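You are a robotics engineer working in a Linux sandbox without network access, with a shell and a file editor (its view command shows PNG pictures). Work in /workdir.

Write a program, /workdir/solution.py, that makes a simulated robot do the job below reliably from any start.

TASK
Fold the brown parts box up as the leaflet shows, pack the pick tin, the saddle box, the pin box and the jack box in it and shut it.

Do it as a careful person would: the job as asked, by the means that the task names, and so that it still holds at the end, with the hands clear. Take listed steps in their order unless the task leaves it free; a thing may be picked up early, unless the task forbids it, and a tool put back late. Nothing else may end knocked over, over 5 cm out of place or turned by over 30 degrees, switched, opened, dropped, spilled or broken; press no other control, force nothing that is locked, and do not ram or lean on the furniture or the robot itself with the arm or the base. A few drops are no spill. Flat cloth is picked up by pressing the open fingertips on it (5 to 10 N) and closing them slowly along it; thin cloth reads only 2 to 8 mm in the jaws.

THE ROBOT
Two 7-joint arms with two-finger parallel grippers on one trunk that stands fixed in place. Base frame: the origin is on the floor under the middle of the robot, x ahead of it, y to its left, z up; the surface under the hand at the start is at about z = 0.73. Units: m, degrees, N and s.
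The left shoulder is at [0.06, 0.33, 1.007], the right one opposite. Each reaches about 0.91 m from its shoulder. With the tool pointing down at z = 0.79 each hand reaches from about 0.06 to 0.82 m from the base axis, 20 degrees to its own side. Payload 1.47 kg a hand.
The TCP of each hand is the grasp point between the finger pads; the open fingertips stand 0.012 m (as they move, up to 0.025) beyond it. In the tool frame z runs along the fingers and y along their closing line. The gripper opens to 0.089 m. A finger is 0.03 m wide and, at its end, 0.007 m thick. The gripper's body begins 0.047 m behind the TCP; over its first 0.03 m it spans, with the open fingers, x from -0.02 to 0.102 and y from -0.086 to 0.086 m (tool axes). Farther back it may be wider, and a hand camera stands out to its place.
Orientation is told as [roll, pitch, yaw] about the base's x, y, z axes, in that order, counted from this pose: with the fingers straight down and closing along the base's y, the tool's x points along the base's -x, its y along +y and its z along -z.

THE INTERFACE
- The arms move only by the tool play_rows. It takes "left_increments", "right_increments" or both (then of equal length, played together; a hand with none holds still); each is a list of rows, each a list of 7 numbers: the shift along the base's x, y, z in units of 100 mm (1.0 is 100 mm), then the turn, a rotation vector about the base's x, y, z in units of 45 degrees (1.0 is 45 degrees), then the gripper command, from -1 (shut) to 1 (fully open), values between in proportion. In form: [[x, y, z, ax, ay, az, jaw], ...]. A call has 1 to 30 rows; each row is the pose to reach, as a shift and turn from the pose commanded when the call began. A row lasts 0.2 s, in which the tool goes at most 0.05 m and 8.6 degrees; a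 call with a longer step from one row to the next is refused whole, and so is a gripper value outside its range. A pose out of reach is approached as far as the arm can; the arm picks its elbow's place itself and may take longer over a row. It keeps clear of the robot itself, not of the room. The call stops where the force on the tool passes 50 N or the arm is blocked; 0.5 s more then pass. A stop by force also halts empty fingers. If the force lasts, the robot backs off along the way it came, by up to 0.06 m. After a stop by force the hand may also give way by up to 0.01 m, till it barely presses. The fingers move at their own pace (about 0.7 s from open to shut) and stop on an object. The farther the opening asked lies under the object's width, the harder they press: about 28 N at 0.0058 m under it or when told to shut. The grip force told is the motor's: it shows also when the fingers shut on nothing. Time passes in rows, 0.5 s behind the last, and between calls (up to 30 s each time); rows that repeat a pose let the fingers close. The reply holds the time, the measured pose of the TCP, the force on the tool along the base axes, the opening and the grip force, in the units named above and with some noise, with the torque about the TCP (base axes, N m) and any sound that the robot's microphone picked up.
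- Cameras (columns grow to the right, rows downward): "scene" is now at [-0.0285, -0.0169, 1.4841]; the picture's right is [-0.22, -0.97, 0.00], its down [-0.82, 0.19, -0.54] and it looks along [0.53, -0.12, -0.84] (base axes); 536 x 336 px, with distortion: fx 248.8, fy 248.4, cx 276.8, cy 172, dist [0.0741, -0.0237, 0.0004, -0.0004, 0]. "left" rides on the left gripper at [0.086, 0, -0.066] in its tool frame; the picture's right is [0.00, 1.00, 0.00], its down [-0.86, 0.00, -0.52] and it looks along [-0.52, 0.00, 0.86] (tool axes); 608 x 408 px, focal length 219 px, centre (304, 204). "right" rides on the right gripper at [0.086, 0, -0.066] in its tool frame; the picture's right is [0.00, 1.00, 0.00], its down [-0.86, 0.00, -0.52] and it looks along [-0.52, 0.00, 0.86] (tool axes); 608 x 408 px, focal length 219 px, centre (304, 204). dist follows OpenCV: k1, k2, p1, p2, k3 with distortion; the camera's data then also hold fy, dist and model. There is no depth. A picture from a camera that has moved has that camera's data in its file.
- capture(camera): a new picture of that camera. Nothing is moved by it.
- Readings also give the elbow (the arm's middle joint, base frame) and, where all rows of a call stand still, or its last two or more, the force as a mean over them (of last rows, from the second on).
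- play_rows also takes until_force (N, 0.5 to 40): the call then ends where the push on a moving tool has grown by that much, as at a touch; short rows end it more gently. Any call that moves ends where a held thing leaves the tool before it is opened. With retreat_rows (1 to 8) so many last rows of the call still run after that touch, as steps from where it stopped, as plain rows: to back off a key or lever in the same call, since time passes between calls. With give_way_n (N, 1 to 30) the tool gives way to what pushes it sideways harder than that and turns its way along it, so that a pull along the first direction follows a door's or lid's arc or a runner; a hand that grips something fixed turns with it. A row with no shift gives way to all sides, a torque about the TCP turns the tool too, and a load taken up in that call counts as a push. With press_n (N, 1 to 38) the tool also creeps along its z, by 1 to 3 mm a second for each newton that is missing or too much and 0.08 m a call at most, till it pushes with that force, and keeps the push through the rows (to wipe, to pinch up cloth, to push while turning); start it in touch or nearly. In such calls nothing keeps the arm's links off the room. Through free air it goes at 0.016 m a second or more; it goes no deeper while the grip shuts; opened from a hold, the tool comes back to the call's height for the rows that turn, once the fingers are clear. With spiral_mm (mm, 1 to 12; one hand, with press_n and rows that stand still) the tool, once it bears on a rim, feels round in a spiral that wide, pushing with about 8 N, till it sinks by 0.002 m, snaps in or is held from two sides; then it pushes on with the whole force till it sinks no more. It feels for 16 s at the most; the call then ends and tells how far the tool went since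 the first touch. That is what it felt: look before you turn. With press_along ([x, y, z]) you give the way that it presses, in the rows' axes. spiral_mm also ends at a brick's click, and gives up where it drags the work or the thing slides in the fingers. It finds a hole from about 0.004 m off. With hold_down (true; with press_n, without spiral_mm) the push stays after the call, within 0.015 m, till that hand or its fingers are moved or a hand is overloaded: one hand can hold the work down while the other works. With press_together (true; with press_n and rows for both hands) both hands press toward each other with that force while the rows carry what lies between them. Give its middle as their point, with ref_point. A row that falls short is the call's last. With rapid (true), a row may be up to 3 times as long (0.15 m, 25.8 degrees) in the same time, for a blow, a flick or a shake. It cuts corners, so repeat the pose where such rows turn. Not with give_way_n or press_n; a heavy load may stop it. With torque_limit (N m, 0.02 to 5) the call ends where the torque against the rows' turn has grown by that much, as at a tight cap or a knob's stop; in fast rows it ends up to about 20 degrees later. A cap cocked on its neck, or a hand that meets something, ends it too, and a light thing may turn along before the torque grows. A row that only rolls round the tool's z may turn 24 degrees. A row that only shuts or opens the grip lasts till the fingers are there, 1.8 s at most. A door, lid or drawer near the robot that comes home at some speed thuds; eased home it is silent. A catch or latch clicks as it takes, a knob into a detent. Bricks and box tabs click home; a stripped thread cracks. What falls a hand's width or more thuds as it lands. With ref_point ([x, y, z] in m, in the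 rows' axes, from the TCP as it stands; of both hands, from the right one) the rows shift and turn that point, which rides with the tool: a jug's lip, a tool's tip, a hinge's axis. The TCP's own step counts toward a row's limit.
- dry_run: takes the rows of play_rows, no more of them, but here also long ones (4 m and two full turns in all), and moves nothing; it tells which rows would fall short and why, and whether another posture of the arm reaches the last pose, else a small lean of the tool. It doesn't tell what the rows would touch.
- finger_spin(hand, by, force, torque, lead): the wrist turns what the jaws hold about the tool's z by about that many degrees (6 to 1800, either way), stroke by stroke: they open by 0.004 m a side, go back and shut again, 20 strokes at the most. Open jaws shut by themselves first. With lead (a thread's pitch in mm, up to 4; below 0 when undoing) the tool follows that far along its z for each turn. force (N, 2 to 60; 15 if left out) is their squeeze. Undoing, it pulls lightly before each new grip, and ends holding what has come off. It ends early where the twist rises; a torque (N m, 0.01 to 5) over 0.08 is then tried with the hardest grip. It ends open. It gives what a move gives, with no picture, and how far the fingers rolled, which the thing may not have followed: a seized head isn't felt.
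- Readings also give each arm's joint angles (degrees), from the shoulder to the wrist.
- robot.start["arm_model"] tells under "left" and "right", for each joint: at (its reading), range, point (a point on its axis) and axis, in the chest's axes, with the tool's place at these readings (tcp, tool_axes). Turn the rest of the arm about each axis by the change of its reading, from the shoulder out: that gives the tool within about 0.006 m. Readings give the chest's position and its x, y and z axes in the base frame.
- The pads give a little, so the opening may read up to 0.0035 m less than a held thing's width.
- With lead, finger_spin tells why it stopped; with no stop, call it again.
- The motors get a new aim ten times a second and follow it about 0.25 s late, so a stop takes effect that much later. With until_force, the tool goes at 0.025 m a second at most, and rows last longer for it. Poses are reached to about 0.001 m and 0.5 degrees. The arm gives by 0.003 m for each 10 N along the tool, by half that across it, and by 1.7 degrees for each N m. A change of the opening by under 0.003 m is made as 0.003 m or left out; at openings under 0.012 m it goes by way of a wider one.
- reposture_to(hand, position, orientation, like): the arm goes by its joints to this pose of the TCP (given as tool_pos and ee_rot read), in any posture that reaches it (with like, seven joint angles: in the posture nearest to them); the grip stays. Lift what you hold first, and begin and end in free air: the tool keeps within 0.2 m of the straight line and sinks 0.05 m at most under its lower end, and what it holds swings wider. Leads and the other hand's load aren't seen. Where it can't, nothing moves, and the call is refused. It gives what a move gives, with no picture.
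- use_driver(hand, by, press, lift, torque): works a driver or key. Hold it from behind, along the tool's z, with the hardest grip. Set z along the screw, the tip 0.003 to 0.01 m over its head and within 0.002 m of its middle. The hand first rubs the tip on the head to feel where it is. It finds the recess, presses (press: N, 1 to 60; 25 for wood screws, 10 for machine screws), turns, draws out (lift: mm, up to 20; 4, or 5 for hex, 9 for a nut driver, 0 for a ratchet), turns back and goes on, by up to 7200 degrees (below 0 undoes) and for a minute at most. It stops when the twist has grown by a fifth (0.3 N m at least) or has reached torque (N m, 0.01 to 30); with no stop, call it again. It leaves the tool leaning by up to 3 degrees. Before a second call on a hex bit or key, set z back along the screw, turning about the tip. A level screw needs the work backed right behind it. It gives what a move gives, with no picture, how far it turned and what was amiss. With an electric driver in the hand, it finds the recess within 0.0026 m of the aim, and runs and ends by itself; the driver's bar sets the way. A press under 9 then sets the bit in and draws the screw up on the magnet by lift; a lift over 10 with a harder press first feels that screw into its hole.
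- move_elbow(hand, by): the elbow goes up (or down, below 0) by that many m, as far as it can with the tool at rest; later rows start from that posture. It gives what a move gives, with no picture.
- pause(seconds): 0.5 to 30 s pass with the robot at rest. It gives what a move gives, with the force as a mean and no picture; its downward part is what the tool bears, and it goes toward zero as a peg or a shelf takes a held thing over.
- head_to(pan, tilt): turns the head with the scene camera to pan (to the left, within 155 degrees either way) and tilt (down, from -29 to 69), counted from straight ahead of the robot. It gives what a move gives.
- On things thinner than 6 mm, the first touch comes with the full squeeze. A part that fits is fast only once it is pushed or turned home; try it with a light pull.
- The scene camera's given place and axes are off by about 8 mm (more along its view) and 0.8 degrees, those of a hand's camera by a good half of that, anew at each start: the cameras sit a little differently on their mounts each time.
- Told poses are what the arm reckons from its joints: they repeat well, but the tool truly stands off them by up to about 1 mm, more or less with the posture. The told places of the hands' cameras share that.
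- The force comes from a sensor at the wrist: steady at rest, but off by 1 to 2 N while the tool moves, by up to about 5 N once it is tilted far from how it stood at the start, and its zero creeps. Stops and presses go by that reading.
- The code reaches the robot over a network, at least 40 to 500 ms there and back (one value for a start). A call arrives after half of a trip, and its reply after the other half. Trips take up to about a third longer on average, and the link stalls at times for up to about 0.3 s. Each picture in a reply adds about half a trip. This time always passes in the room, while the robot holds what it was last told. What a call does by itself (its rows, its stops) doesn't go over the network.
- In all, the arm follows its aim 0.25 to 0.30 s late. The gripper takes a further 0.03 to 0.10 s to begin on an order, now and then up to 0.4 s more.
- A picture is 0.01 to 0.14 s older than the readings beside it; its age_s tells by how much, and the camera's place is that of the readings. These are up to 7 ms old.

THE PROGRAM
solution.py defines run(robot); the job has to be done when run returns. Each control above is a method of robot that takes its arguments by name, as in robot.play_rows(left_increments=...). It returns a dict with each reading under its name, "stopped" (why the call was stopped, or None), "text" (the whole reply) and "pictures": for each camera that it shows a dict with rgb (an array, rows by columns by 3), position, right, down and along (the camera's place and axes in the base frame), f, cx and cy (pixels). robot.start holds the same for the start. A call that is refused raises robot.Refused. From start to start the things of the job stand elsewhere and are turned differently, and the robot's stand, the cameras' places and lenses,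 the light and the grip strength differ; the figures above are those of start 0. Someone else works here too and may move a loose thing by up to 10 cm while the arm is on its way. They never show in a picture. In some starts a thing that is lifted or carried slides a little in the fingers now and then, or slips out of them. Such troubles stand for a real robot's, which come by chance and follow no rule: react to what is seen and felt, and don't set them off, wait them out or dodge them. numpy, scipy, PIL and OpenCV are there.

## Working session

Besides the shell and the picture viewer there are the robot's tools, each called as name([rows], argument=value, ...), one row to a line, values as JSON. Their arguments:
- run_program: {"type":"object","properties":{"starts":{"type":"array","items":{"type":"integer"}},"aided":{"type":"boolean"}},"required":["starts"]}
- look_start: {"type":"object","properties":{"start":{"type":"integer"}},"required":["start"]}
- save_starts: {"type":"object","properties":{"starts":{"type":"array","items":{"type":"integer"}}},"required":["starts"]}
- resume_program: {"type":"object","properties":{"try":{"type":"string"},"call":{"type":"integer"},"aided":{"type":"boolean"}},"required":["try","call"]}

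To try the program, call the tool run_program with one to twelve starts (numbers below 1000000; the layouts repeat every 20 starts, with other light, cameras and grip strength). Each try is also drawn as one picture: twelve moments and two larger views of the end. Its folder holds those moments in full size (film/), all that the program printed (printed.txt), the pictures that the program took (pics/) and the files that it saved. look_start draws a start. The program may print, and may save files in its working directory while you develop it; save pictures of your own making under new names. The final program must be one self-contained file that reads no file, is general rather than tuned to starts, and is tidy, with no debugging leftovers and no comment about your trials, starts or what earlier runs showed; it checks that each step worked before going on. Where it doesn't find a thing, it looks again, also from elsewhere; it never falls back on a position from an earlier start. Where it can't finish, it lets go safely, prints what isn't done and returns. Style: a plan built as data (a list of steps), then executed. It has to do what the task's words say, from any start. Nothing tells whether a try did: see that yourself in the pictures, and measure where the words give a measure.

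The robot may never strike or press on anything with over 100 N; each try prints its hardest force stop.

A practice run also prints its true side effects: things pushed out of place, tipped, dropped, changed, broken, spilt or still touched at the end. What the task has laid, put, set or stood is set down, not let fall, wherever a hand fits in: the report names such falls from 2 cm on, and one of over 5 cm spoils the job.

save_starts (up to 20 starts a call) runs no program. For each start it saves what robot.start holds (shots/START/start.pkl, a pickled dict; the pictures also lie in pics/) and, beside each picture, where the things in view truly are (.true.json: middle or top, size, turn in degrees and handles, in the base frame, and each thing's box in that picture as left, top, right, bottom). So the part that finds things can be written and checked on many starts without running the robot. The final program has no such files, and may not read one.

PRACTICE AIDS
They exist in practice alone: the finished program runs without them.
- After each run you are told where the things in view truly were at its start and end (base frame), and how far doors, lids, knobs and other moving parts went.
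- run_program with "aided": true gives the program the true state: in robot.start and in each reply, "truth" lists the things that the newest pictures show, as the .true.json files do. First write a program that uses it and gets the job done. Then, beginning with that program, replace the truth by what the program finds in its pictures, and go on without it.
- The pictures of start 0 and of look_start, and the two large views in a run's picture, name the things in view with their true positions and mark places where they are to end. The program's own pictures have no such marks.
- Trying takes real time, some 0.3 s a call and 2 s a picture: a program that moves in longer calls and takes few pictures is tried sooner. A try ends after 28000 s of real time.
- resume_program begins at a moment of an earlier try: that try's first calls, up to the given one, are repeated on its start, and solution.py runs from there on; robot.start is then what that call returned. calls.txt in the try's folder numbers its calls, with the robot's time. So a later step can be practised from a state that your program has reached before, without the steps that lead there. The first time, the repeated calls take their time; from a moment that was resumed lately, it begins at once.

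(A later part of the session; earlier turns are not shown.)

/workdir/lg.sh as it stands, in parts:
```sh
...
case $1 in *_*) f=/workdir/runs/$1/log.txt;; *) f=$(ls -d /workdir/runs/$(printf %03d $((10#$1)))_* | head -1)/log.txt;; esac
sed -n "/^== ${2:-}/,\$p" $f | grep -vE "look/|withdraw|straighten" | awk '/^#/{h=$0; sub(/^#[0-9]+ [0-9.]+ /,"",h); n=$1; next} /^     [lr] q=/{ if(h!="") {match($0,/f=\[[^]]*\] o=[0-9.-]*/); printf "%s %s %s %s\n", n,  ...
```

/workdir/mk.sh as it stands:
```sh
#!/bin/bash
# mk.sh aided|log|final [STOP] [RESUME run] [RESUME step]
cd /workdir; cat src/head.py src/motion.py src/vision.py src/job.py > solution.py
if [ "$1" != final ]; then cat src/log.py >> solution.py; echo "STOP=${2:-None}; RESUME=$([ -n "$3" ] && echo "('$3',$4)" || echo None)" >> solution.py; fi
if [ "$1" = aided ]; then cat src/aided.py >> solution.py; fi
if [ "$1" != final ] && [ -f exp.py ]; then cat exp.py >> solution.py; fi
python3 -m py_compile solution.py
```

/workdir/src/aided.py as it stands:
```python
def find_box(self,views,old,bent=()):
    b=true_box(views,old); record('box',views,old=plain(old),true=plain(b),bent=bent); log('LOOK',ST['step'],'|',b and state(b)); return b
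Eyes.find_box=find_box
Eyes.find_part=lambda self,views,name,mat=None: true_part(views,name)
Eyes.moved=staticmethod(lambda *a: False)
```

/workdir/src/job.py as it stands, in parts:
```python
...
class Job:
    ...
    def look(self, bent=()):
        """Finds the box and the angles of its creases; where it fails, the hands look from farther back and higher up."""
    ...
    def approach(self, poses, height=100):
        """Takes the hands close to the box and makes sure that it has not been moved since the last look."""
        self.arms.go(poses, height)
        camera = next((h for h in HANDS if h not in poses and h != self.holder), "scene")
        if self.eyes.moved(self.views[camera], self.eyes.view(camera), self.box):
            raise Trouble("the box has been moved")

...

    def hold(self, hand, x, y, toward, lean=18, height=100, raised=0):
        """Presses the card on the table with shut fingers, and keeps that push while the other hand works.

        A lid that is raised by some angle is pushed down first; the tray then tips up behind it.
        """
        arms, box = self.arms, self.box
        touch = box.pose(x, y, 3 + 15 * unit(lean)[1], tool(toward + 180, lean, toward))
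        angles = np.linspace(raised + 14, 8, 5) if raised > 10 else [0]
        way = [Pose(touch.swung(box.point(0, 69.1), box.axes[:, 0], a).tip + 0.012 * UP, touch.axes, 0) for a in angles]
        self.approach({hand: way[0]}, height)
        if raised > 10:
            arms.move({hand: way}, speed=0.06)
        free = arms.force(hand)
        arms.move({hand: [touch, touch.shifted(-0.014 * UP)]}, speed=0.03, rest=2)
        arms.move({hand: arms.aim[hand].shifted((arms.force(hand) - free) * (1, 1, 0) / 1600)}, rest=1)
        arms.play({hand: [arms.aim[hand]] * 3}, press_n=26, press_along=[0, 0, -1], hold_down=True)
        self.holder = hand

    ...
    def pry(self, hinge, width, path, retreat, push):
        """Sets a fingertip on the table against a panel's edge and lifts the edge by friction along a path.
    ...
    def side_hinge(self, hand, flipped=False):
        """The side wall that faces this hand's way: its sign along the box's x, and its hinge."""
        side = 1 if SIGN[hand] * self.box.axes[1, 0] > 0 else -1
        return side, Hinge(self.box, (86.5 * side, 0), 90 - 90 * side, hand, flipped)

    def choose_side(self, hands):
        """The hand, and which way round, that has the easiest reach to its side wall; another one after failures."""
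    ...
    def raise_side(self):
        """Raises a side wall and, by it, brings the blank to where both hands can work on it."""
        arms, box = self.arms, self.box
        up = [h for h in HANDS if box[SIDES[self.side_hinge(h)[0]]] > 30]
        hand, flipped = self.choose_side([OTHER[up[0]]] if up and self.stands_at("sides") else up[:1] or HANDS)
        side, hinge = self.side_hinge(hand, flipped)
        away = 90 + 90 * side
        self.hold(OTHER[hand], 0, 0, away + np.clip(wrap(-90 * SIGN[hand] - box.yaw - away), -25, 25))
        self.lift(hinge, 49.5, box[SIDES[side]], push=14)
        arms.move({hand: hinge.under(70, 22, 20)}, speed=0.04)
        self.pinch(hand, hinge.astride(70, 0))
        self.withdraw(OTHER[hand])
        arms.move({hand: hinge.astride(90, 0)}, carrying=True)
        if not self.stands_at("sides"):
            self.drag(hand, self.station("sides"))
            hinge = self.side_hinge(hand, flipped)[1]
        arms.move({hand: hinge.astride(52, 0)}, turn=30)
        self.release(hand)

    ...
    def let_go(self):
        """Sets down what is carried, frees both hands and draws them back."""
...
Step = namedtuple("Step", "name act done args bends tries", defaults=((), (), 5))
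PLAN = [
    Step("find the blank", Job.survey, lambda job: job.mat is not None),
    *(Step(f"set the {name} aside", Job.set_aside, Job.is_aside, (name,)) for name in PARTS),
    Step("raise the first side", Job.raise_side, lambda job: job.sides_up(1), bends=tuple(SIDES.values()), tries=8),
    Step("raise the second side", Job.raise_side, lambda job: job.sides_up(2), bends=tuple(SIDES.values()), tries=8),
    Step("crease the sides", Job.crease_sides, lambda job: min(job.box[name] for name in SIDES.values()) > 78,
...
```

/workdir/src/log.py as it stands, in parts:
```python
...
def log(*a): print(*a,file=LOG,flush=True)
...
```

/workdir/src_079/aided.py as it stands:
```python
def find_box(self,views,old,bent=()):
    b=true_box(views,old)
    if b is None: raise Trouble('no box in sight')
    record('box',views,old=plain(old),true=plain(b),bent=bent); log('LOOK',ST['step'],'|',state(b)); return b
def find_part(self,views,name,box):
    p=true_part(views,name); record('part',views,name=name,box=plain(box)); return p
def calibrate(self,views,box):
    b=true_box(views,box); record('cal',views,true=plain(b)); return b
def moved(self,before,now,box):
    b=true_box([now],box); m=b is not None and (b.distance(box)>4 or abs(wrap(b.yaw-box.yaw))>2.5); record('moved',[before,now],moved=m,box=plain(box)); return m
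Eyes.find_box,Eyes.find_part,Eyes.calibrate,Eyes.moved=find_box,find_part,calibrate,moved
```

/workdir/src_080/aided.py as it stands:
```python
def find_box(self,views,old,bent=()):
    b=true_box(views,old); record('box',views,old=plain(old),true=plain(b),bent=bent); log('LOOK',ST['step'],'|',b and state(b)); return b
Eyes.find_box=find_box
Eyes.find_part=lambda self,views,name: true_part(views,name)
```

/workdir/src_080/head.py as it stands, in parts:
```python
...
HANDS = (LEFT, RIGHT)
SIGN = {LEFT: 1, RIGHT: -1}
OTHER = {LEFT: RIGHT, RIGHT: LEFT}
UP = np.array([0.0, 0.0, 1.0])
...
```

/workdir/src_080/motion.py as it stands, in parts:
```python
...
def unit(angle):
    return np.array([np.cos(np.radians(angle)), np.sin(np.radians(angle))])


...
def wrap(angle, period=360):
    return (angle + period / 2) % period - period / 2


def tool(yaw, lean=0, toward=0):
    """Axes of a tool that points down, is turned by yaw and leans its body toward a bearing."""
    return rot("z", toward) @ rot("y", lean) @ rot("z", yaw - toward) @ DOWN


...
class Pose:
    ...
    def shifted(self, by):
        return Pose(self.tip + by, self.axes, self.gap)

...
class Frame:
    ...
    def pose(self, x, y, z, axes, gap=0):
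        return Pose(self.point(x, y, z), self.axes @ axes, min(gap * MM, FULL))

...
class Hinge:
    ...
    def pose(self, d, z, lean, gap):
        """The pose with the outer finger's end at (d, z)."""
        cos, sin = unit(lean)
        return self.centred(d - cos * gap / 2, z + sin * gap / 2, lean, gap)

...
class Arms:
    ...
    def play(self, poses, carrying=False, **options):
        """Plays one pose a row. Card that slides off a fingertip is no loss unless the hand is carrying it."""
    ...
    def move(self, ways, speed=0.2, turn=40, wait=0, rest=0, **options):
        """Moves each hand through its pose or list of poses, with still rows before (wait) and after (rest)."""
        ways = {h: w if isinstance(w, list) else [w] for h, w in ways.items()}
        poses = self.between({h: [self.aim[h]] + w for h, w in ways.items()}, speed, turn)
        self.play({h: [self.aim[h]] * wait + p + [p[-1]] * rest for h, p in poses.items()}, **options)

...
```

```bash
cd /workdir && grep -E -A3 "EXP|press_n" runs/084_start10/log.txt | cut -c1-260
```

```text
EXP lean
#88 141.7 experiment/hold/approach/go   
     r q=[35, 46, 2, 85, 22, 51, 78] p=[531.7, 95.7, 772.6] f=[1.2, -1.2, 0.0] o=0.0 
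#90 144.2 experiment/hold   
--
#92 146.8 experiment/hold ['press_n', 'press_along', 'hold_down']  
     l q=[-15, 14, 1, 100, 20, 73, -21] p=[579.5, 383.8, 973.3] f=[-0.3, -0.2, -0.1] o=0.0 
     r q=[35, 47, 2, 86, 22, 48, 77] p=[533.6, 96.7, 759.4] f=[-3.4, -3.7, 26.4] o=0.0 
#93 149.9 experiment/pry/go   
--
#96 155.5 experiment/pry ['press_n', 'press_along'] stopped in row 12 (right hand): the force on the tool passed its limit at 50 N (the readings are from after the stop); the commanded pose is now the measured one 
     l q=[5, 12, 18, 148, -10, 12, 92] p=[432.9, 156.4, 757.3] f=[-1.1, -0.5, 2.4] o=49.9 
     r q=[35, 46, 2, 86, 22, 48, 77] p=[536.1, 95.9, 760.1] f=[0.8, -2.4, 3.9] o=0.0 {'stops so far': '1, the hardest at 50 N'}
EXP trouble stopped in row 12 (right hand): the force on the tool passed its limit at 50 N (the readings are from after the stop); the commanded pose is now the measured one
#97 157.4 experiment/let_go   
     l q=[2, 1, 23, 150, 2, 21, 83] p=[425.7, 160.0, 806.5] f=[-0.2, -0.1, -0.1] o=49.7 {'stops so far': '1, the hardest at 50 N'}
#98 159.2 experiment/let_go   
--
EXP flat
#104 167.4 experiment/hold/approach/go   
     r q=[35, 46, 2, 84, 21, 52, 78] p=[535.3, 95.7, 772.5] f=[1.2, -1.0, 0.1] o=0.0 {'stops so far': '1, the hardest at 50 N'}
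#106 169.9 experiment/hold   
--
#108 172.4 experiment/hold ['press_n', 'press_along', 'hold_down']  
     l q=[-9, 13, -6, 101, 22, 73, -22] p=[579.6, 384.1, 972.8] f=[0.0, -0.1, -0.2] o=0.0 
     r q=[35, 47, 2, 84, 21, 49, 77] p=[538.1, 97.0, 759.5] f=[-2.4, -4.0, 26.0] o=0.0 {'stops so far': '1, the hardest at 50 N'}
#109 175.4 experiment/pry/go   
--
#112 181.4 experiment/pry ['press_n', 'press_along']  
     l q=[11, 11, 12, 147, -5, 15, 88] p=[439.3, 154.7, 766.4] f=[-8.3, 6.4, -1.1] o=52.0 
     r q=[35, 47, 2, 84, 21, 49, 77] p=[540.4, 96.5, 759.5] f=[0.0, -3.9, 26.2] o=0.0 {'stops so far': '1, the hardest at 50 N'}
     T LS=12 [536, 102, 731, -30.0, 0]
--
EXP short
#120 193.0 experiment/hold/approach/go   
     r q=[35, 46, 2, 84, 21, 52, 78] p=[537.3, 93.0, 772.4] f=[1.1, -1.3, 0.3] o=0.0 {'stops so far': '1, the hardest at 50 N'}
#122 195.5 experiment/hold   
--
#124 198.0 experiment/hold ['press_n', 'press_along', 'hold_down']  
     l q=[-14, 13, 0, 101, 20, 72, -21] p=[579.4, 383.9, 972.9] f=[0.0, -0.2, -0.2] o=0.0 
     r q=[35, 47, 2, 85, 22, 48, 77] p=[539.4, 95.1, 759.5] f=[-2.8, -4.2, 26.3] o=0.0 {'stops so far': '1, the hardest at 50 N'}
#125 201.0 experiment/pry/go   
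--
#128 206.5 experiment/pry ['press_n', 'press_along']  
     l q=[6, 12, 16, 149, -11, 10, 92] p=[437.6, 154.3, 758.6] f=[-8.0, 5.1, -0.1] o=52.0 
     r q=[35, 47, 2, 85, 22, 48, 77] p=[541.5, 94.1, 759.4] f=[0.2, -4.1, 26.3] o=0.0 {'stops so far': '1, the hardest at 50 N'}
#129 207.8 experiment/pry   
--
EXP flat
#135 216.4 experiment/hold/approach/go   
     r q=[34, 46, 2, 84, 21, 52, 78] p=[536.9, 91.5, 772.6] f=[1.2, -1.0, 0.2] o=0.0 {'stops so far': '1, the hardest at 50 N'}
#137 218.9 experiment/hold   
--
#139 221.5 experiment/hold ['press_n', 'press_along', 'hold_down']  
     l q=[-8, 14, -7, 100, 22, 73, -22] p=[579.4, 382.5, 973.1] f=[-0.2, -0.3, -0.3] o=0.0 
     r q=[34, 47, 2, 84, 22, 49, 77] p=[539.6, 92.9, 759.4] f=[-4.1, -4.8, 27.3] o=0.0 {'stops so far': '1, the hardest at 50 N'}
#140 224.4 experiment/pry/go   
--
#143 230.0 experiment/pry ['press_n', 'press_along'] stopped in row 12 (right hand): the force on the tool passed its limit at 50 N (the readings are from after the stop); the commanded pose is now the measured one 
     l q=[12, 12, 11, 147, -6, 13, 88] p=[437.7, 153.3, 757.0] f=[-0.2, -0.1, 0.4] o=50.4 
     r q=[34, 47, 2, 85, 21, 49, 76] p=[541.7, 92.0, 760.0] f=[0.9, -2.2, 3.0] o=0.0 {'stops so far': '2, the hardest at 50 N'}
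EXP trouble stopped in row 12 (right hand): the force on the tool passed its limit at 50 N (the readings are from after the stop); the commanded pose is now the measured one
#144 231.7 experiment/let_go   
     l q=[11, 2, 14, 148, 1, 22, 83] p=[431.5, 157.5, 806.0] f=[-0.1, 0.0, -0.5] o=50.4 {'stops so far': '2, the hardest at 50 N'}
#145 233.5 experiment/let_go   
--
EXP lean
#156 244.2 experiment/hold/approach/go   
     r q=[34, 47, 2, 83, 21, 52, 78] p=[541.4, 92.9, 772.9] f=[1.3, -1.1, 0.2] o=0.0 {'stops so far': '2, the hardest at 50 N'}
#158 246.7 experiment/hold   
--
#160 249.2 experiment/hold ['press_n', 'press_along', 'hold_down']  
     l q=[-15, 13, 1, 101, 20, 72, -21] p=[579.5, 380.8, 972.7] f=[0.2, 0.0, -0.3] o=0.0 
     r q=[34, 48, 3, 84, 21, 49, 77] p=[543.5, 94.6, 759.4] f=[-1.8, -3.8, 25.7] o=0.0 {'stops so far': '2, the hardest at 50 N'}
#161 252.2 experiment/pry/go   
--
#164 258.6 experiment/pry ['press_n', 'press_along']  
     l q=[5, 10, 17, 152, -9, 1, 90] p=[443.7, 152.1, 770.7] f=[-7.4, 6.0, -1.5] o=51.5 
     r q=[34, 48, 2, 83, 21, 49, 77] p=[548.1, 92.5, 759.4] f=[2.0, -4.7, 25.5] o=0.0 {'stops so far': '2, the hardest at 50 N'}
     T LS=13 [545, 97, 731, -30.0, 0]
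```

```bash
cd /workdir && sed -n '/^#88/,/^#99/p' runs/084_start10/log.txt | cut -c1-240; sed -n '/^#140/,/^#144/p' runs/084_start10/log.txt | cut -c1-200; cat t16.py
```

```text
#88 141.7 experiment/hold/approach/go   
     r q=[35, 46, 2, 85, 22, 51, 78] p=[531.7, 95.7, 772.6] f=[1.2, -1.2, 0.0] o=0.0 
#90 144.2 experiment/hold   
     r q=[35, 47, 2, 85, 22, 50, 78] p=[533.8, 96.8, 759.4] f=[-4.2, -5.8, 19.8] o=0.0 
#91 145.4 experiment/hold   
     r q=[35, 46, 2, 86, 22, 48, 77] p=[533.6, 96.6, 759.5] f=[1.6, 0.1, 16.3] o=0.0 
#92 146.8 experiment/hold ['press_n', 'press_along', 'hold_down']  
     l q=[-15, 14, 1, 100, 20, 73, -21] p=[579.5, 383.8, 973.3] f=[-0.3, -0.2, -0.1] o=0.0 
     r q=[35, 47, 2, 86, 22, 48, 77] p=[533.6, 96.7, 759.4] f=[-3.4, -3.7, 26.4] o=0.0 
#93 149.9 experiment/pry/go   
     l q=[2, 6, 22, 151, -4, 14, 87] p=[421.6, 162.4, 776.6] f=[-0.3, 0.1, 0.2] o=49.7 
#94 151.5 experiment/pry   
     l q=[4, 10, 18, 151, -10, 11, 91] p=[422.0, 162.3, 757.1] f=[-1.0, 1.1, 5.8] o=49.9 
#95 152.5 experiment/pry   
     l q=[4, 10, 18, 150, -10, 11, 91] p=[423.3, 161.5, 757.4] f=[-2.1, 0.9, 3.5] o=49.9 
#96 155.5 experiment/pry ['press_n', 'press_along'] stopped in row 12 (right hand): the force on the tool passed its limit at 50 N (the readings are from after the stop); the commanded pose is now the measured one 
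     l q=[5, 12, 18, 148, -10, 12, 92] p=[432.9, 156.4, 757.3] f=[-1.1, -0.5, 2.4] o=49.9 
     r q=[35, 46, 2, 86, 22, 48, 77] p=[536.1, 95.9, 760.1] f=[0.8, -2.4, 3.9] o=0.0 {'stops so far': '1, the hardest at 50 N'}
EXP trouble stopped in row 12 (right hand): the force on the tool passed its limit at 50 N (the readings are from after the stop); the commanded pose is now the measured one
#97 157.4 experiment/let_go   
     l q=[2, 1, 23, 150, 2, 21, 83] p=[425.7, 160.0, 806.5] f=[-0.2, -0.1, -0.1] o=49.7 {'stops so far': '1, the hardest at 50 N'}
#98 159.2 experiment/let_go   
     r q=[34, 42, 2, 86, 21, 53, 77] p=[543.3, 82.9, 807.1] f=[1.3, -1.1, 0.2] o=0.0 {'stops so far': '1, the hardest at 50 N'}
#99 160.6 experiment/look/withdraw   
#140 224.4 experiment/pry/go   
     l q=[10, 7, 14, 150, -2, 14, 86] p=[426.5, 159.0, 776.0] f=[0.0, -0.2, 0.1] o=49.9 {'stops so far': '1, the hardest at 50 N'}
#141 226.0 experiment/pry   
     l q=[12, 11, 12, 150, -5, 11, 88] p=[427.2, 158.6, 757.1] f=[-2.1, -0.5, 6.4] o=50.4 {'stops so far': '1, the hardest at 50 N'}
#142 226.9 experiment/pry   
     l q=[12, 11, 12, 150, -5, 11, 88] p=[427.7, 158.4, 757.3] f=[-3.5, 0.1, 6.1] o=50.8 {'stops so far': '1, the hardest at 50 N'}
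#143 230.0 experiment/pry ['press_n', 'press_along'] stopped in row 12 (right hand): the force on the tool passed its limit at 50 N (the readings are from after the stop); the commanded pose is now th
     l q=[12, 12, 11, 147, -6, 13, 88] p=[437.7, 153.3, 757.0] f=[-0.2, -0.1, 0.4] o=50.4 
     r q=[34, 47, 2, 85, 21, 49, 76] p=[541.7, 92.0, 760.0] f=[0.9, -2.2, 3.0] o=0.0 {'stops so far': '2, the hardest at 50 N'}
EXP trouble stopped in row 12 (right hand): the force on the tool passed its limit at 50 N (the readings are from after the stop); the commanded pose is now the measured one
#144 231.7 experiment/let_go   
import glob,re
rows=[]
for f in sorted(glob.glob('runs/0[78]*/log.txt')):
    L=open(f).read().split('\n'); hold=None
    for i,l in enumerate(L):
        if 'hold_down' in l: hold=L[i+1].strip()
        if re.match(r'#.*raise_side/lift/pry \[.press_n',l):
            q=re.search(r'q=(\[.*?\])',L[i-1] if 'q=' in L[i-1] else L[i-2]).group(1); after=re.search(r'q=(\[.*?\])',L[i+1]).group(1)
            rows.append((eval(q)[5],'STOP' if 'limit at' in l else 'ok  ',f[5:-8],q,after if 'limit' not in l else '',hold[:36],re.search(r'f=\[.*?\]',hold).group(0)))
for r in sorted(rows): print(*r[1:])
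```

```bash
cd /workdir && python3 t16.py | cut -c1-120
```

```text
STOP 077_start2 [5, 6, 17, 157, -15, 9, -71]  r q=[40, 43, 5, 96, 19, 29, 117] p=[ f=[-3.4, -3.2, 27.2]
ok   074_start2 [-4, 7, 26, 156, -22, 10, 115] [17, 6, -5, 152, -86, -2, 172] r q=[41, 42, 2, 96, 24, 30, 113] p=[ f=[-4
ok   074_start2 [-6, 6, 27, 157, -21, 10, 114] [16, 6, -4, 152, -88, -3, 173] r q=[40, 43, 4, 96, 20, 30, 116] p=[ f=[-5
ok   075_start2 [-3, 7, 26, 155, -24, 10, 119] [16, 6, -1, 152, -85, -1, 172] r q=[44, 41, -1, 98, 28, 30, 110] p= f=[-2
ok   075_start2 [-5, 6, 26, 156, -20, 10, 114] [16, 6, -5, 152, -89, -3, 174] r q=[40, 43, 5, 96, 19, 30, 117] p=[ f=[-4
ok   075_start2 [-5, 7, 27, 156, -23, 10, 116] [17, 9, -4, 147, -88, -2, 175] r q=[41, 42, 2, 97, 24, 30, 113] p=[ f=[-4
ok   077_start2 [8, 7, 13, 155, -12, 10, -74] [93, 35, -80, 160, -49, -39, -28] r q=[41, 44, 2, 93, 23, 32, 114] p=[ f=[
STOP 077_start10 [9, 11, 14, 149, -7, 11, 90]  r q=[40, 42, -1, 97, 28, 32, 106] p= f=[-4.7, -5.2, 26.8]
STOP 078_start10 [11, 11, 12, 150, -5, 11, 88]  r q=[35, 47, 2, 84, 22, 49, 77] p=[5 f=[-2.4, -3.7, 26.9]
STOP 078_start10 [13, 12, 10, 148, -5, 11, -92]  r q=[34, 50, 3, 80, 20, 51, 77] p=[5 f=[-3.0, -4.3, 26.4]
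STOP 078_start10 [4, 10, 18, 151, -11, 11, 92]  r q=[35, 46, 2, 86, 22, 48, 77] p=[5 f=[-1.6, -2.7, 25.9]
STOP 078_start10 [5, 11, 17, 149, -9, 11, 90]  r q=[34, 48, 3, 83, 21, 50, 77] p=[5 f=[-3.8, -4.9, 27.0]
ok   074_start2 [-3, 8, 25, 155, -23, 11, 118] [17, 6, -3, 152, -84, -2, 172] r q=[42, 42, 0, 97, 26, 30, 111] p=[ f=[-6
ok   075_start2 [-2, 8, 26, 154, -25, 11, 121] [17, 6, -1, 151, -86, 0, 175] r q=[44, 40, -2, 100, 30, 30, 108] p f=[-3.
ok   075_start2 [-3, 7, 26, 155, -22, 11, 117] [17, 6, -3, 152, -85, -2, 172] r q=[42, 42, 0, 97, 26, 30, 112] p=[ f=[-4
STOP 077_start10 [14, 12, 9, 148, -3, 12, 86]  r q=[41, 43, -3, 95, 30, 34, 105] p= f=[-4.8, -4.8, 27.6]
STOP 077_start10 [3, 11, 19, 150, -12, 12, 93]  r q=[39, 40, 0, 99, 27, 31, 107] p=[ f=[-4.8, -5.9, 26.6]
STOP 077_start10 [2, 14, 18, 145, -12, 13, -88]  r q=[41, 44, -4, 92, 31, 35, 104] p= f=[-3.5, -4.1, 27.1]
STOP 077_start10 [6, 13, 16, 146, -12, 13, -88]  r q=[41, 43, -4, 94, 30, 34, 104] p= f=[-3.0, -3.5, 26.5]
ok   078_start10 [11, 13, 12, 146, -7, 13, -91] [8, 10, 13, 159, -7, -23, -92] r q=[34, 50, 2, 78, 20, 52, 77] p=[5 f=[-
STOP 077_start10 [-2, 16, 22, 144, -17, 14, -84]  r q=[42, 45, -7, 90, 32, 37, 103] p= f=[-3.7, -4.7, 26.5]
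STOP 074_start4 [1, 8, 1, 152, 23, 15, 24]  r q=[49, 57, -3, 69, 22, 41, 123] p= f=[-7.0, -7.8, 28.4]
ok   077_start4 [2, 8, 0, 152, 24, 15, 23] [-11, 0, 9, 152, 85, 25, -37] r q=[49, 57, -3, 70, 22, 41, 123] p= f=[-5.1, -
ok   078_start8 [3, 2, 31, 160, 23, 15, 11] [-1, -7, 26, 160, 75, 35, -42] r q=[18, 17, 32, 146, 25, 6, 113] p= f=[0.2, 
STOP 074_start4 [-5, 9, 6, 150, 20, 16, 27]  r q=[49, 58, -4, 68, 23, 42, 122] p= f=[-5.2, -6.5, 27.3]
ok   074_start4 [-2, 9, 4, 150, 20, 16, 27] [-18, 2, 16, 151, 85, 24, -35] r q=[49, 59, -4, 66, 23, 43, 122] p= f=[-6.6,
ok   075_start4 [2, 8, 0, 151, 23, 16, 24] [-10, 0, 9, 153, 85, 24, -36] r q=[49, 58, -3, 69, 21, 41, 124] p= f=[-5.5, -
STOP 080_start0 [6, 13, 25, 146, 7, 18, 24]  l q=[16, 18, 24, 140, 30, 13, 99] p= f=[-0.2, -0.7, 25.7]
ok   080_start0 [9, 13, 22, 145, 7, 18, 25] [-22, 8, 50, 146, 66, 26, -32] l q=[19, 18, 21, 140, 33, 14, 96] p= f=[-0.3,
ok   080_start3 [5, 9, 22, 150, 13, 18, 15] [-12, 3, 33, 150, 67, 33, -38] r q=[21, 21, 23, 137, 25, 12, 108] p f=[-1.8,
ok   077_start6 [14, 10, 12, 148, 17, 19, 11] [-2, 4, 22, 147, 66, 34, -38] r q=[22, 22, 21, 135, 25, 13, 106] p f=[-1.5
ok   078_start18 [15, 11, 11, 146, 17, 20, 11] [-2, 5, 21, 146, 64, 34, -37] r q=[17, 24, 25, 133, 18, 13, 111] p f=[-1.
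ok   083_start21 [15, 12, 10, 144, 16, 20, 11] [-3, 7, 22, 144, 63, 33, -36] r q=[16, 24, 25, 133, 16, 13, 113] p f=[-0.
ok   083_start31 [22, 14, 9, 142, 16, 20, 16] [1, 9, 25, 143, 66, 30, -33] l q=[8, 21, 29, 138, 20, 13, 105] p= f=[-0.6,
ok   083_start32 [9, 12, 16, 145, 13, 20, 12] [-11, 6, 30, 145, 62, 33, -36] r q=[13, 24, 28, 133, 10, 13, 117] p f=[-2.
ok   083_start33 [17, 15, 13, 141, 12, 20, 20] [-8, 10, 34, 143, 64, 28, -32] l q=[8, 21, 29, 137, 18, 13, 106] p= f=[0.
STOP 083_start27 [21, 16, 9, 139, 14, 21, 16]  l q=[10, 22, 26, 136, 21, 15, 104] p f=[-1.5, -1.3, 26.4]
ok   083_start27 [21, 16, 9, 139, 14, 21, 18] [-4, 11, 29, 141, 63, 29, -31] l q=[12, 21, 24, 136, 25, 14, 100] p f=[-1.
ok   078_start16 [8, 16, 15, 140, 10, 22, 13] [-16, 12, 34, 140, 56, 32, -32] r q=[22, 26, 17, 127, 22, 17, 106] p f=[-1
ok   078_start15 [17, 18, 11, 136, 11, 23, 17] [-9, 14, 33, 138, 57, 29, -28] l q=[15, 23, 20, 132, 25, 16, 100] p f=[-1
ok   077_start4 [21, 20, 6, 132, 15, 24, 14] [-3, 16, 25, 134, 57, 31, -29] l q=[21, 25, 13, 127, 29, 20, 96] p= f=[-2.6
STOP 074_start9 [39, 30, 14, 118, -16, 25, 102]  l q=[-13, 14, 24, 142, 31, 23, 72] p f=[0.5, -1.9, 28.4]
ok   074_start4 [22, 20, 5, 132, 14, 25, 14] [-2, 16, 24, 134, 56, 31, -28] l q=[21, 25, 14, 127, 28, 20, 97] p= f=[-1.5
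ok   074_start9 [45, 30, 8, 117, -10, 25, 97] [55, 25, -4, 133, -13, -13, 102] l q=[-10, 14, 20, 142, 32, 24, 70] p f=[0
ok   075_start4 [21, 20, 6, 132, 14, 25, 14] [-3, 16, 25, 134, 56, 31, -28] l q=[21, 25, 14, 127, 28, 20, 97] p= f=[-1.0
ok   078_start10 [19, 20, 8, 132, 13, 25, 15] [-7, 17, 29, 134, 55, 30, -28] l q=[22, 25, 13, 127, 28, 20, 96] p= f=[-1.
ok   074_start2 [24, 22, 2, 128, 16, 26, 12] [0, 18, 21, 130, 55, 32, -26] l q=[26, 26, 7, 123, 31, 24, 94] p=[ f=[-3.6,
ok   074_start9 [6, 21, 14, 131, 7, 26, 13] [-21, 19, 36, 132, 46, 31, -26] r q=[4, 35, 31, 118, -5, 21, 124] p= f=[-2.6
ok   077_start2 [19, 23, 6, 128, 12, 26, 15] [-7, 19, 28, 130, 52, 30, -25] l q=[29, 27, 4, 122, 34, 24, 92] p=[ f=[-2.5
ok   078_start15 [-14, 16, 6, 138, 16, 27, -14] [-29, 14, 12, 133, 44, 48, -43] r q=[48, 58, 3, 68, 14, 40, 130] p=[ f=[
ok   080_start0 [25, 18, 1, 134, 18, 27, -4] [7, 14, 11, 133, 50, 42, -36] r q=[7, 23, 31, 135, 12, 13, 113] p= f=[-1.1,
ok   080_start3 [27, 31, 23, 118, -12, 27, 55] [-5, 36, 53, 130, 1, 5, 33] l q=[-12, 4, 26, 156, 45, 22, 62] p= f=[0.3, 
ok   083_start31 [0, 13, -2, 140, 20, 28, -26] [-13, 13, 1, 132, 41, 54, -49] r q=[48, 43, 4, 96, 20, 27, 124] p=[ f=[-2
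ok   083_start33 [5, 26, 8, 120, 8, 37, -27] [-10, 29, 16, 109, 26, 61, -43] r q=[34, 34, 10, 113, 17, 19, 124] p f=[-2.
ok   078_start18 [24, 29, 9, 115, 7, 38, -19] [8, 32, 20, 108, 26, 58, -37] l q=[7, 15, 33, 149, 24, 2, 124] p=[ f=[-0.7
ok   078_start8 [34, 34, 9, 109, 6, 39, -8] [15, 35, 23, 105, 27, 52, -27] l q=[-16, 5, 51, 158, 64, 7, 80] p=[ f=[1.7, 
ok   083_start21 [18, 33, 9, 109, 7, 39, -10] [0, 34, 21, 104, 28, 53, -29] l q=[20, 24, 13, 129, 30, 18, 98] p= f=[-1.0
ok   078_start16 [11, 44, 30, 97, -18, 42, 26] [-9, 49, 49, 102, -2, 38, 6] l q=[0, 18, 17, 137, 32, 23, 76] p=[ f=[0.0,
ok   083_start27 [2, 36, 6, 104, 7, 43, -20] [-13, 38, 16, 95, 25, 62, -34] r q=[39, 48, -2, 85, 26, 37, 109] p= f=[-5.0
ok   083_start32 [31, 43, 16, 94, -3, 43, 13] [11, 44, 34, 97, 17, 43, -7] l q=[-7, 8, 20, 151, 44, 20, 68] p=[ f=[0.4, 
ok   077_start6 [19, 51, 17, 79, -6, 55, -19] [10, 59, 27, 63, 8, 77, -28] l q=[12, 22, 13, 131, 30, 22, 86] p= f=[-1.7,
```

```bash
cd /workdir && cat > exp.py <<'EOF'
def hold2(self, hand, x, y, toward, force, lean=18):
    arms, box = self.arms, self.box
    touch = box.pose(x, y, 3 + 15 * unit(lean)[1], tool(toward + 180, lean, toward))
    self.approach({hand: touch.shifted(0.012*UP)}, 100)
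    free = arms.force(hand)
    arms.move({hand: [touch, touch.shifted(-0.014 * UP)]}, speed=0.03, rest=2)
    arms.move({hand: arms.aim[hand].shifted((arms.force(hand) - free) * (1, 1, 0) / 1600)}, rest=1)
    if force: arms.play({hand: [arms.aim[hand]] * 3}, press_n=force, press_along=[0, 0, -1], hold_down=True)
    else: arms.move({hand: arms.aim[hand].shifted(-0.004*UP)}, rest=2)
    self.holder = hand
def experiment(self):
    arms=self.arms; hand,flipped=self.choose_side(HANDS)
    for force in (21,0,21,0,21,0,21,0):
        log('EXP',force); box=self.box
        side,hinge=self.side_hinge(hand,flipped); away=90+90*side
        try:
            hold2(self,OTHER[hand],0,0,away+np.clip(wrap(-90*SIGN[hand]-box.yaw-away),-25,25),force)
            self.pry(hinge,49.5,[(-1.1,10.3,15.6),(-2,14,18)],[hinge.pose(65,12,9,50)],14)
        except Trouble as t: log('EXP trouble',t); self.let_go()
        self.look()
PLAN[5]=Step('exp',experiment,lambda job: job.acted,tries=1)
EOF
./mk.sh aided 6 078_start10 5
```

```text
(no output)
```

resume_program(try="078_start10", call=79, aided=true)

```text
start 10: the program ran to its end; ended at 343 s after 136 calls; force stops 0; side effects: none; picture: runs/085_start10/film.png
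truly, at the start (base frame, m): brown parts box middle [0.527, 0.101, 0.732], turned -30.0 degrees; pick tin middle [0.631, -0.115, 0.738], turned 94.0 degrees; brown parts box inside top [0.528, 0.103, 0.733], turned -30.0 degrees; saddle box middle [0.694, -0.202, 0.738], turned -174.0 degrees; pin box middle [0.559, -0.152, 0.738], turned 62.0 degrees; jack box middle [0.761, -0.03, 0.739], turned 43.0 degrees; brown parts box left side middle [0.431, 0.157, 0.732], turned to -0.0 degrees (shut 90.0, open 0.0); brown parts box left front ear middle [0.383, 0.075, 0.732], turned to -0.0 degrees (shut 90.0, open 0.0); brown parts box front wall middle [0.48, 0.02, 0.732], turned to -0.0 degrees (shut 90.0, open 0.0); brown parts box wall top middle [0.466, -0.004, 0.732], turned to 0.0 degrees (shut 90.0, open 0.0); brown parts box left back ear middle [0.478, 0.238, 0.732], turned to -0.0 degrees (shut 90.0, open 0.0); brown parts box inner wall middle [0.452, -0.028, 0.732], turned to 0.0 degrees (shut 90.0, open 0.0); brown parts box back wall middle [0.574, 0.182, 0.732], turned to -0.1 degrees (shut 90.0, open 0.0); thumb nut middle [0.658, -0.572, 0.896], turned -90.0 degrees; brown parts box right side middle [0.623, 0.045, 0.732], turned to -0.0 degrees (shut 90.0, open 0.0); brown parts box right front ear middle [0.575, -0.037, 0.732], turned to -0.0 degrees (shut 90.0, open 0.0)
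truly, at the end (base frame, m): brown parts box middle [0.553, 0.077, 0.731], turned -31.0 degrees; pick tin middle [0.421, -0.435, 0.738], turned 90.0 degrees; brown parts box inside top [0.554, 0.078, 0.733], turned -31.0 degrees; saddle box middle [0.421, -0.345, 0.738], turned -90.0 degrees; pin box middle [0.51, -0.344, 0.738], turned 90.0 degrees; jack box middle [0.6, -0.346, 0.739], turned 90.0 degrees; brown parts box left lid wing middle [0.562, 0.287, 0.732], turned to 0.0 degrees (shut 90.0, open 0.0); brown parts box right front ear middle [0.599, -0.062, 0.732], turned to 0.2 degrees (shut 90.0, open 0.0); brown parts box lid flap middle [0.69, 0.305, 0.731], turned to 0.0 degrees (shut 90.0, open 0.0); brown parts box inner wall middle [0.476, -0.051, 0.732], turned to -0.0 degrees (shut 90.0, open 0.0); brown parts box wall top middle [0.49, -0.027, 0.732], turned to -0.0 degrees (shut 90.0, open 0.0); brown parts box lid middle [0.647, 0.233, 0.732], turned to -0.0 degrees (shut 90.0, open 0.0); brown parts box front wall middle [0.505, -0.003, 0.732], turned to 0.0 degrees (shut 90.0, open 0.0); folded teal t-shirt middle [0.683, 0.533, 0.761], turned -89.0 degrees; brown parts box left back ear middle [0.506, 0.214, 0.732], turned to 0.1 degrees (shut 90.0, open 0.0); brown parts box right side middle [0.648, 0.02, 0.732], turned to 0.3 degrees (shut 90.0, open 0.0)
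truly, parts that move: brown parts box left side turns from 90 (shut) to 0 (open) degrees: -0 at the start, -0 to 11.6 on the way, 0.1 at the end; brown parts box left front ear turns from 90 (shut) to 0 (open) degrees: -0 at the start, -0 to 0.1 on the way, 0.1 at the end; brown parts box front wall turns from 90 (shut) to 0 (open) degrees: -0 at the start, -0 to 0.1 on the way, 0 at the end; brown parts box wall top turns from 90 (shut) to 0 (open) degrees: 0 at the start, 0 to 0 on the way, -0 at the end; brown parts box left back ear turns from 90 (shut) to 0 (open) degrees: -0 at the start, -0 to 0.1 on the way, 0.1 at the end; brown parts box inner wall turns from 90 (shut) to 0 (open) degrees: 0 at the start, 0 to 0 on the way, -0 at the end; brown parts box back wall turns from 90 (shut) to 0 (open) degrees: -0.1 at the start, -0.1 to 0.1 on the way, 0 at the end; brown parts box right side turns from 90 (shut) to 0 (open) degrees: -0 at the start, -0 to 0.3 on the way, 0.3 at the end
sim 342 calls 215
```

```bash
cd /workdir && grep -E -A3 "EXP|pry ..press_n" runs/085_start10/log.txt | grep -v -E "approach|^--" | cut -c1-170
```

```text
EXP 21
     r q=[35, 45, 2, 85, 21, 51, 78] p=[532.0, 95.4, 771.9] f=[1.1, -1.3, -0.1] o=0.0 
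#90 144.2 experiment/hold2   
#96 156.3 experiment/pry ['press_n', 'press_along']  
     l q=[4, 9, 18, 154, -10, 0, 91] p=[435.6, 154.7, 770.2] f=[-8.0, 6.8, -0.1] o=51.5 
     r q=[35, 46, 2, 86, 22, 48, 77] p=[538.3, 93.6, 759.4] f=[4.8, -3.6, 20.0] o=0.0 
     T LS=11 [536, 98, 731, -30.0, 0]
EXP 0
     r q=[35, 46, 2, 84, 22, 52, 78] p=[535.3, 92.3, 772.4] f=[1.0, -1.3, 0.1] o=0.0 
#105 169.2 experiment/hold2   
#111 181.2 experiment/pry ['press_n', 'press_along']  
     l q=[9, 10, 14, 153, -5, 1, 87] p=[439.0, 152.4, 769.9] f=[-9.3, 6.0, -0.6] o=52.4 
     r q=[35, 47, 2, 86, 22, 48, 77] p=[541.4, 90.9, 759.7] f=[4.5, -3.3, 20.1] o=0.0 
     T LS=11 [538, 96, 731, -30.0, 0]
EXP 21
     r q=[36, 46, 0, 84, 23, 52, 76] p=[538.8, 89.1, 772.3] f=[1.4, -0.8, 0.2] o=0.0 
#121 194.9 experiment/hold2   
#127 206.7 experiment/pry ['press_n', 'press_along']  
     l q=[6, 10, 17, 152, -10, 1, 92] p=[440.7, 148.4, 769.3] f=[-9.6, 4.6, -1.0] o=51.5 
     r q=[36, 47, 0, 85, 23, 48, 75] p=[544.4, 87.7, 759.5] f=[4.9, -2.7, 20.9] o=0.0 
     T LS=11 [542, 93, 731, -30.0, 0]
EXP 0
     r q=[35, 46, 0, 84, 23, 52, 76] p=[541.4, 84.8, 772.7] f=[1.2, -1.0, 0.2] o=0.0 
#136 219.3 experiment/hold2   
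#142 231.1 experiment/pry ['press_n', 'press_along']  
     l q=[12, 10, 12, 152, -7, 2, 90] p=[443.2, 144.8, 769.9] f=[-9.3, 5.7, -1.1] o=51.5 
     r q=[35, 47, 0, 85, 23, 49, 75] p=[546.6, 83.3, 759.7] f=[4.3, -3.2, 19.2] o=0.0 
     T LS=12 [544, 89, 731, -30.0, 0]
EXP 21
     r q=[36, 46, -2, 84, 24, 53, 76] p=[543.1, 82.6, 772.4] f=[0.7, -1.3, 0.3] o=0.0 
#152 245.0 experiment/hold2   
#158 256.8 experiment/pry ['press_n', 'press_along']  
     l q=[7, 11, 15, 151, -13, 2, 94] p=[446.7, 142.1, 770.4] f=[-8.9, 5.9, -0.6] o=51.5 
     r q=[36, 47, -2, 84, 25, 50, 74] p=[550.5, 81.9, 759.6] f=[4.7, -3.4, 19.9] o=0.0 
     T LS=12 [547, 87, 731, -30.0, 0]
EXP 0
     r q=[35, 46, -1, 84, 24, 52, 75] p=[546.7, 80.4, 771.9] f=[1.1, -1.4, -0.2] o=0.0 
#167 269.5 experiment/hold2   
#173 281.3 experiment/pry ['press_n', 'press_along']  
     l q=[13, 12, 11, 150, -7, 2, 90] p=[451.0, 139.8, 769.7] f=[-8.7, 5.0, -1.0] o=51.5 
     r q=[37, 47, -3, 84, 26, 50, 73] p=[553.1, 78.4, 759.5] f=[4.3, -4.2, 20.2] o=0.0 
     T LS=11 [551, 83, 731, -30.0, 0]
EXP 21
     r q=[37, 46, -4, 83, 26, 54, 74] p=[550.6, 77.4, 772.7] f=[1.4, -1.4, 0.0] o=0.0 
#183 295.2 experiment/hold2   
#189 307.0 experiment/pry ['press_n', 'press_along']  
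     l q=[9, 12, 14, 149, -11, 3, 92] p=[454.2, 137.5, 770.0] f=[-8.7, 5.7, -0.9] o=51.5 
     r q=[37, 48, -3, 84, 27, 51, 73] p=[556.3, 76.2, 759.4] f=[3.9, -3.7, 21.3] o=0.0 
     T LS=11 [554, 81, 731, -31.0, 0]
EXP 0
     r q=[37, 46, -4, 83, 26, 54, 74] p=[554.3, 75.6, 774.0] f=[1.2, -1.2, -0.1] o=0.0 
#198 319.9 experiment/hold2   
#204 331.8 experiment/pry ['press_n', 'press_along']  
     l q=[15, 13, 9, 148, -3, 3, 87] p=[459.7, 134.7, 770.2] f=[-8.6, 5.7, -0.9] o=52.0 
     r q=[37, 48, -4, 83, 26, 50, 73] p=[561.2, 72.8, 759.4] f=[5.1, -3.8, 18.6] o=0.0 
     T LS=11 [559, 77, 731, -31.0, 0]
```

```bash
cd /workdir && rm exp.py && grep -h "limit at" runs/07[4-9]*/log.txt runs/08[0-3]*/log.txt | sed -E 's/^#[0-9]+ [0-9.]+ //' | cut -c1-110 | sort | uniq -c | sort -rn | head -20
python3 - <<'EOF'
import re
s=open('/workdir/src/job.py').read()
s=s.replace("def hold(self, hand, x, y, toward, lean=18, height=100, raised=0):","def hold(self, hand, x, y, toward, lean=18, height=100, raised=0, push=26):")
s=s.replace("press_n=26, press_along=[0, 0, -1]","press_n=push, press_along=[0, 0, -1]")
s=s.replace("box.yaw - away), -25, 25))\n","box.yaw - away), -25, 25), push=22)\n")
open('/workdir/src/job.py','w').write(s)
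EOF
grep -n "push=22" src/job.py; ./mk.sh log; cat sm.sh
```

```text
      6 raise_side/lift/pry ['press_n', 'press_along'] stopped in row 12 (right hand): the force on the tool passed it
      3 raise_side/lift/pry ['press_n', 'press_along'] stopped in row 15 (right hand): the force on the tool passed it
      2 raise_side/lift/pry ['press_n', 'press_along'] stopped in row 12 (left hand): the force on the tool passed its
      1 set_aside/pick_up  stopped in row 5 (right hand): the force on the tool passed its limit at 50 N (the readings
      1 raise_side/lift/pry ['press_n', 'press_along'] stopped in row 17 (right hand): the force on the tool passed it
      1 raise_side/lift/pry ['press_n', 'press_along'] stopped in row 16 (right hand): the force on the tool passed it
      1 raise_side/lift/pry ['press_n', 'press_along'] stopped in row 14 (right hand): the force on the tool passed it
      1 raise_side/lift/pry ['press_n', 'press_along'] stopped in row 14 (left hand): the force on the tool passed its
      1 raise_side/lift/pry ['press_n', 'press_along'] stopped in row 11 (right hand): the force on the tool passed it
364:        self.hold(OTHER[hand], 0, 0, away + np.clip(wrap(-90 * SIGN[hand] - box.yaw - away), -25, 25), push=22)
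#!/bin/bash
# sm.sh RUN: summary of each start
for d in /workdir/runs/$(printf %03d $((10#$1)))_*; do echo -n "$(basename $d): "; grep "^LOOK" $d/log.txt | sed 's/^LOOK //; s/ |.*//' | uniq -c | awk '$1>1 && !/find the blank/ || $1>2 {printf "%s; ", $0}' | tr -s ' '; echo
grep -E "^(MOVED|TILT)|SEARCH|\| None|None err" $d/log.txt | grep -v "find the blank" | cut -c1-170
grep "^LOOK" $d/log.txt | awk -F'err ' '{split($2,a,/[, ]/); if (a[1]^2+a[2]^2>12) print}' | grep -v "find the blank" | cut -c1-170
grep -E "^CAL|^LOOK shut" $d/log.txt | cut -c1-170; done
```

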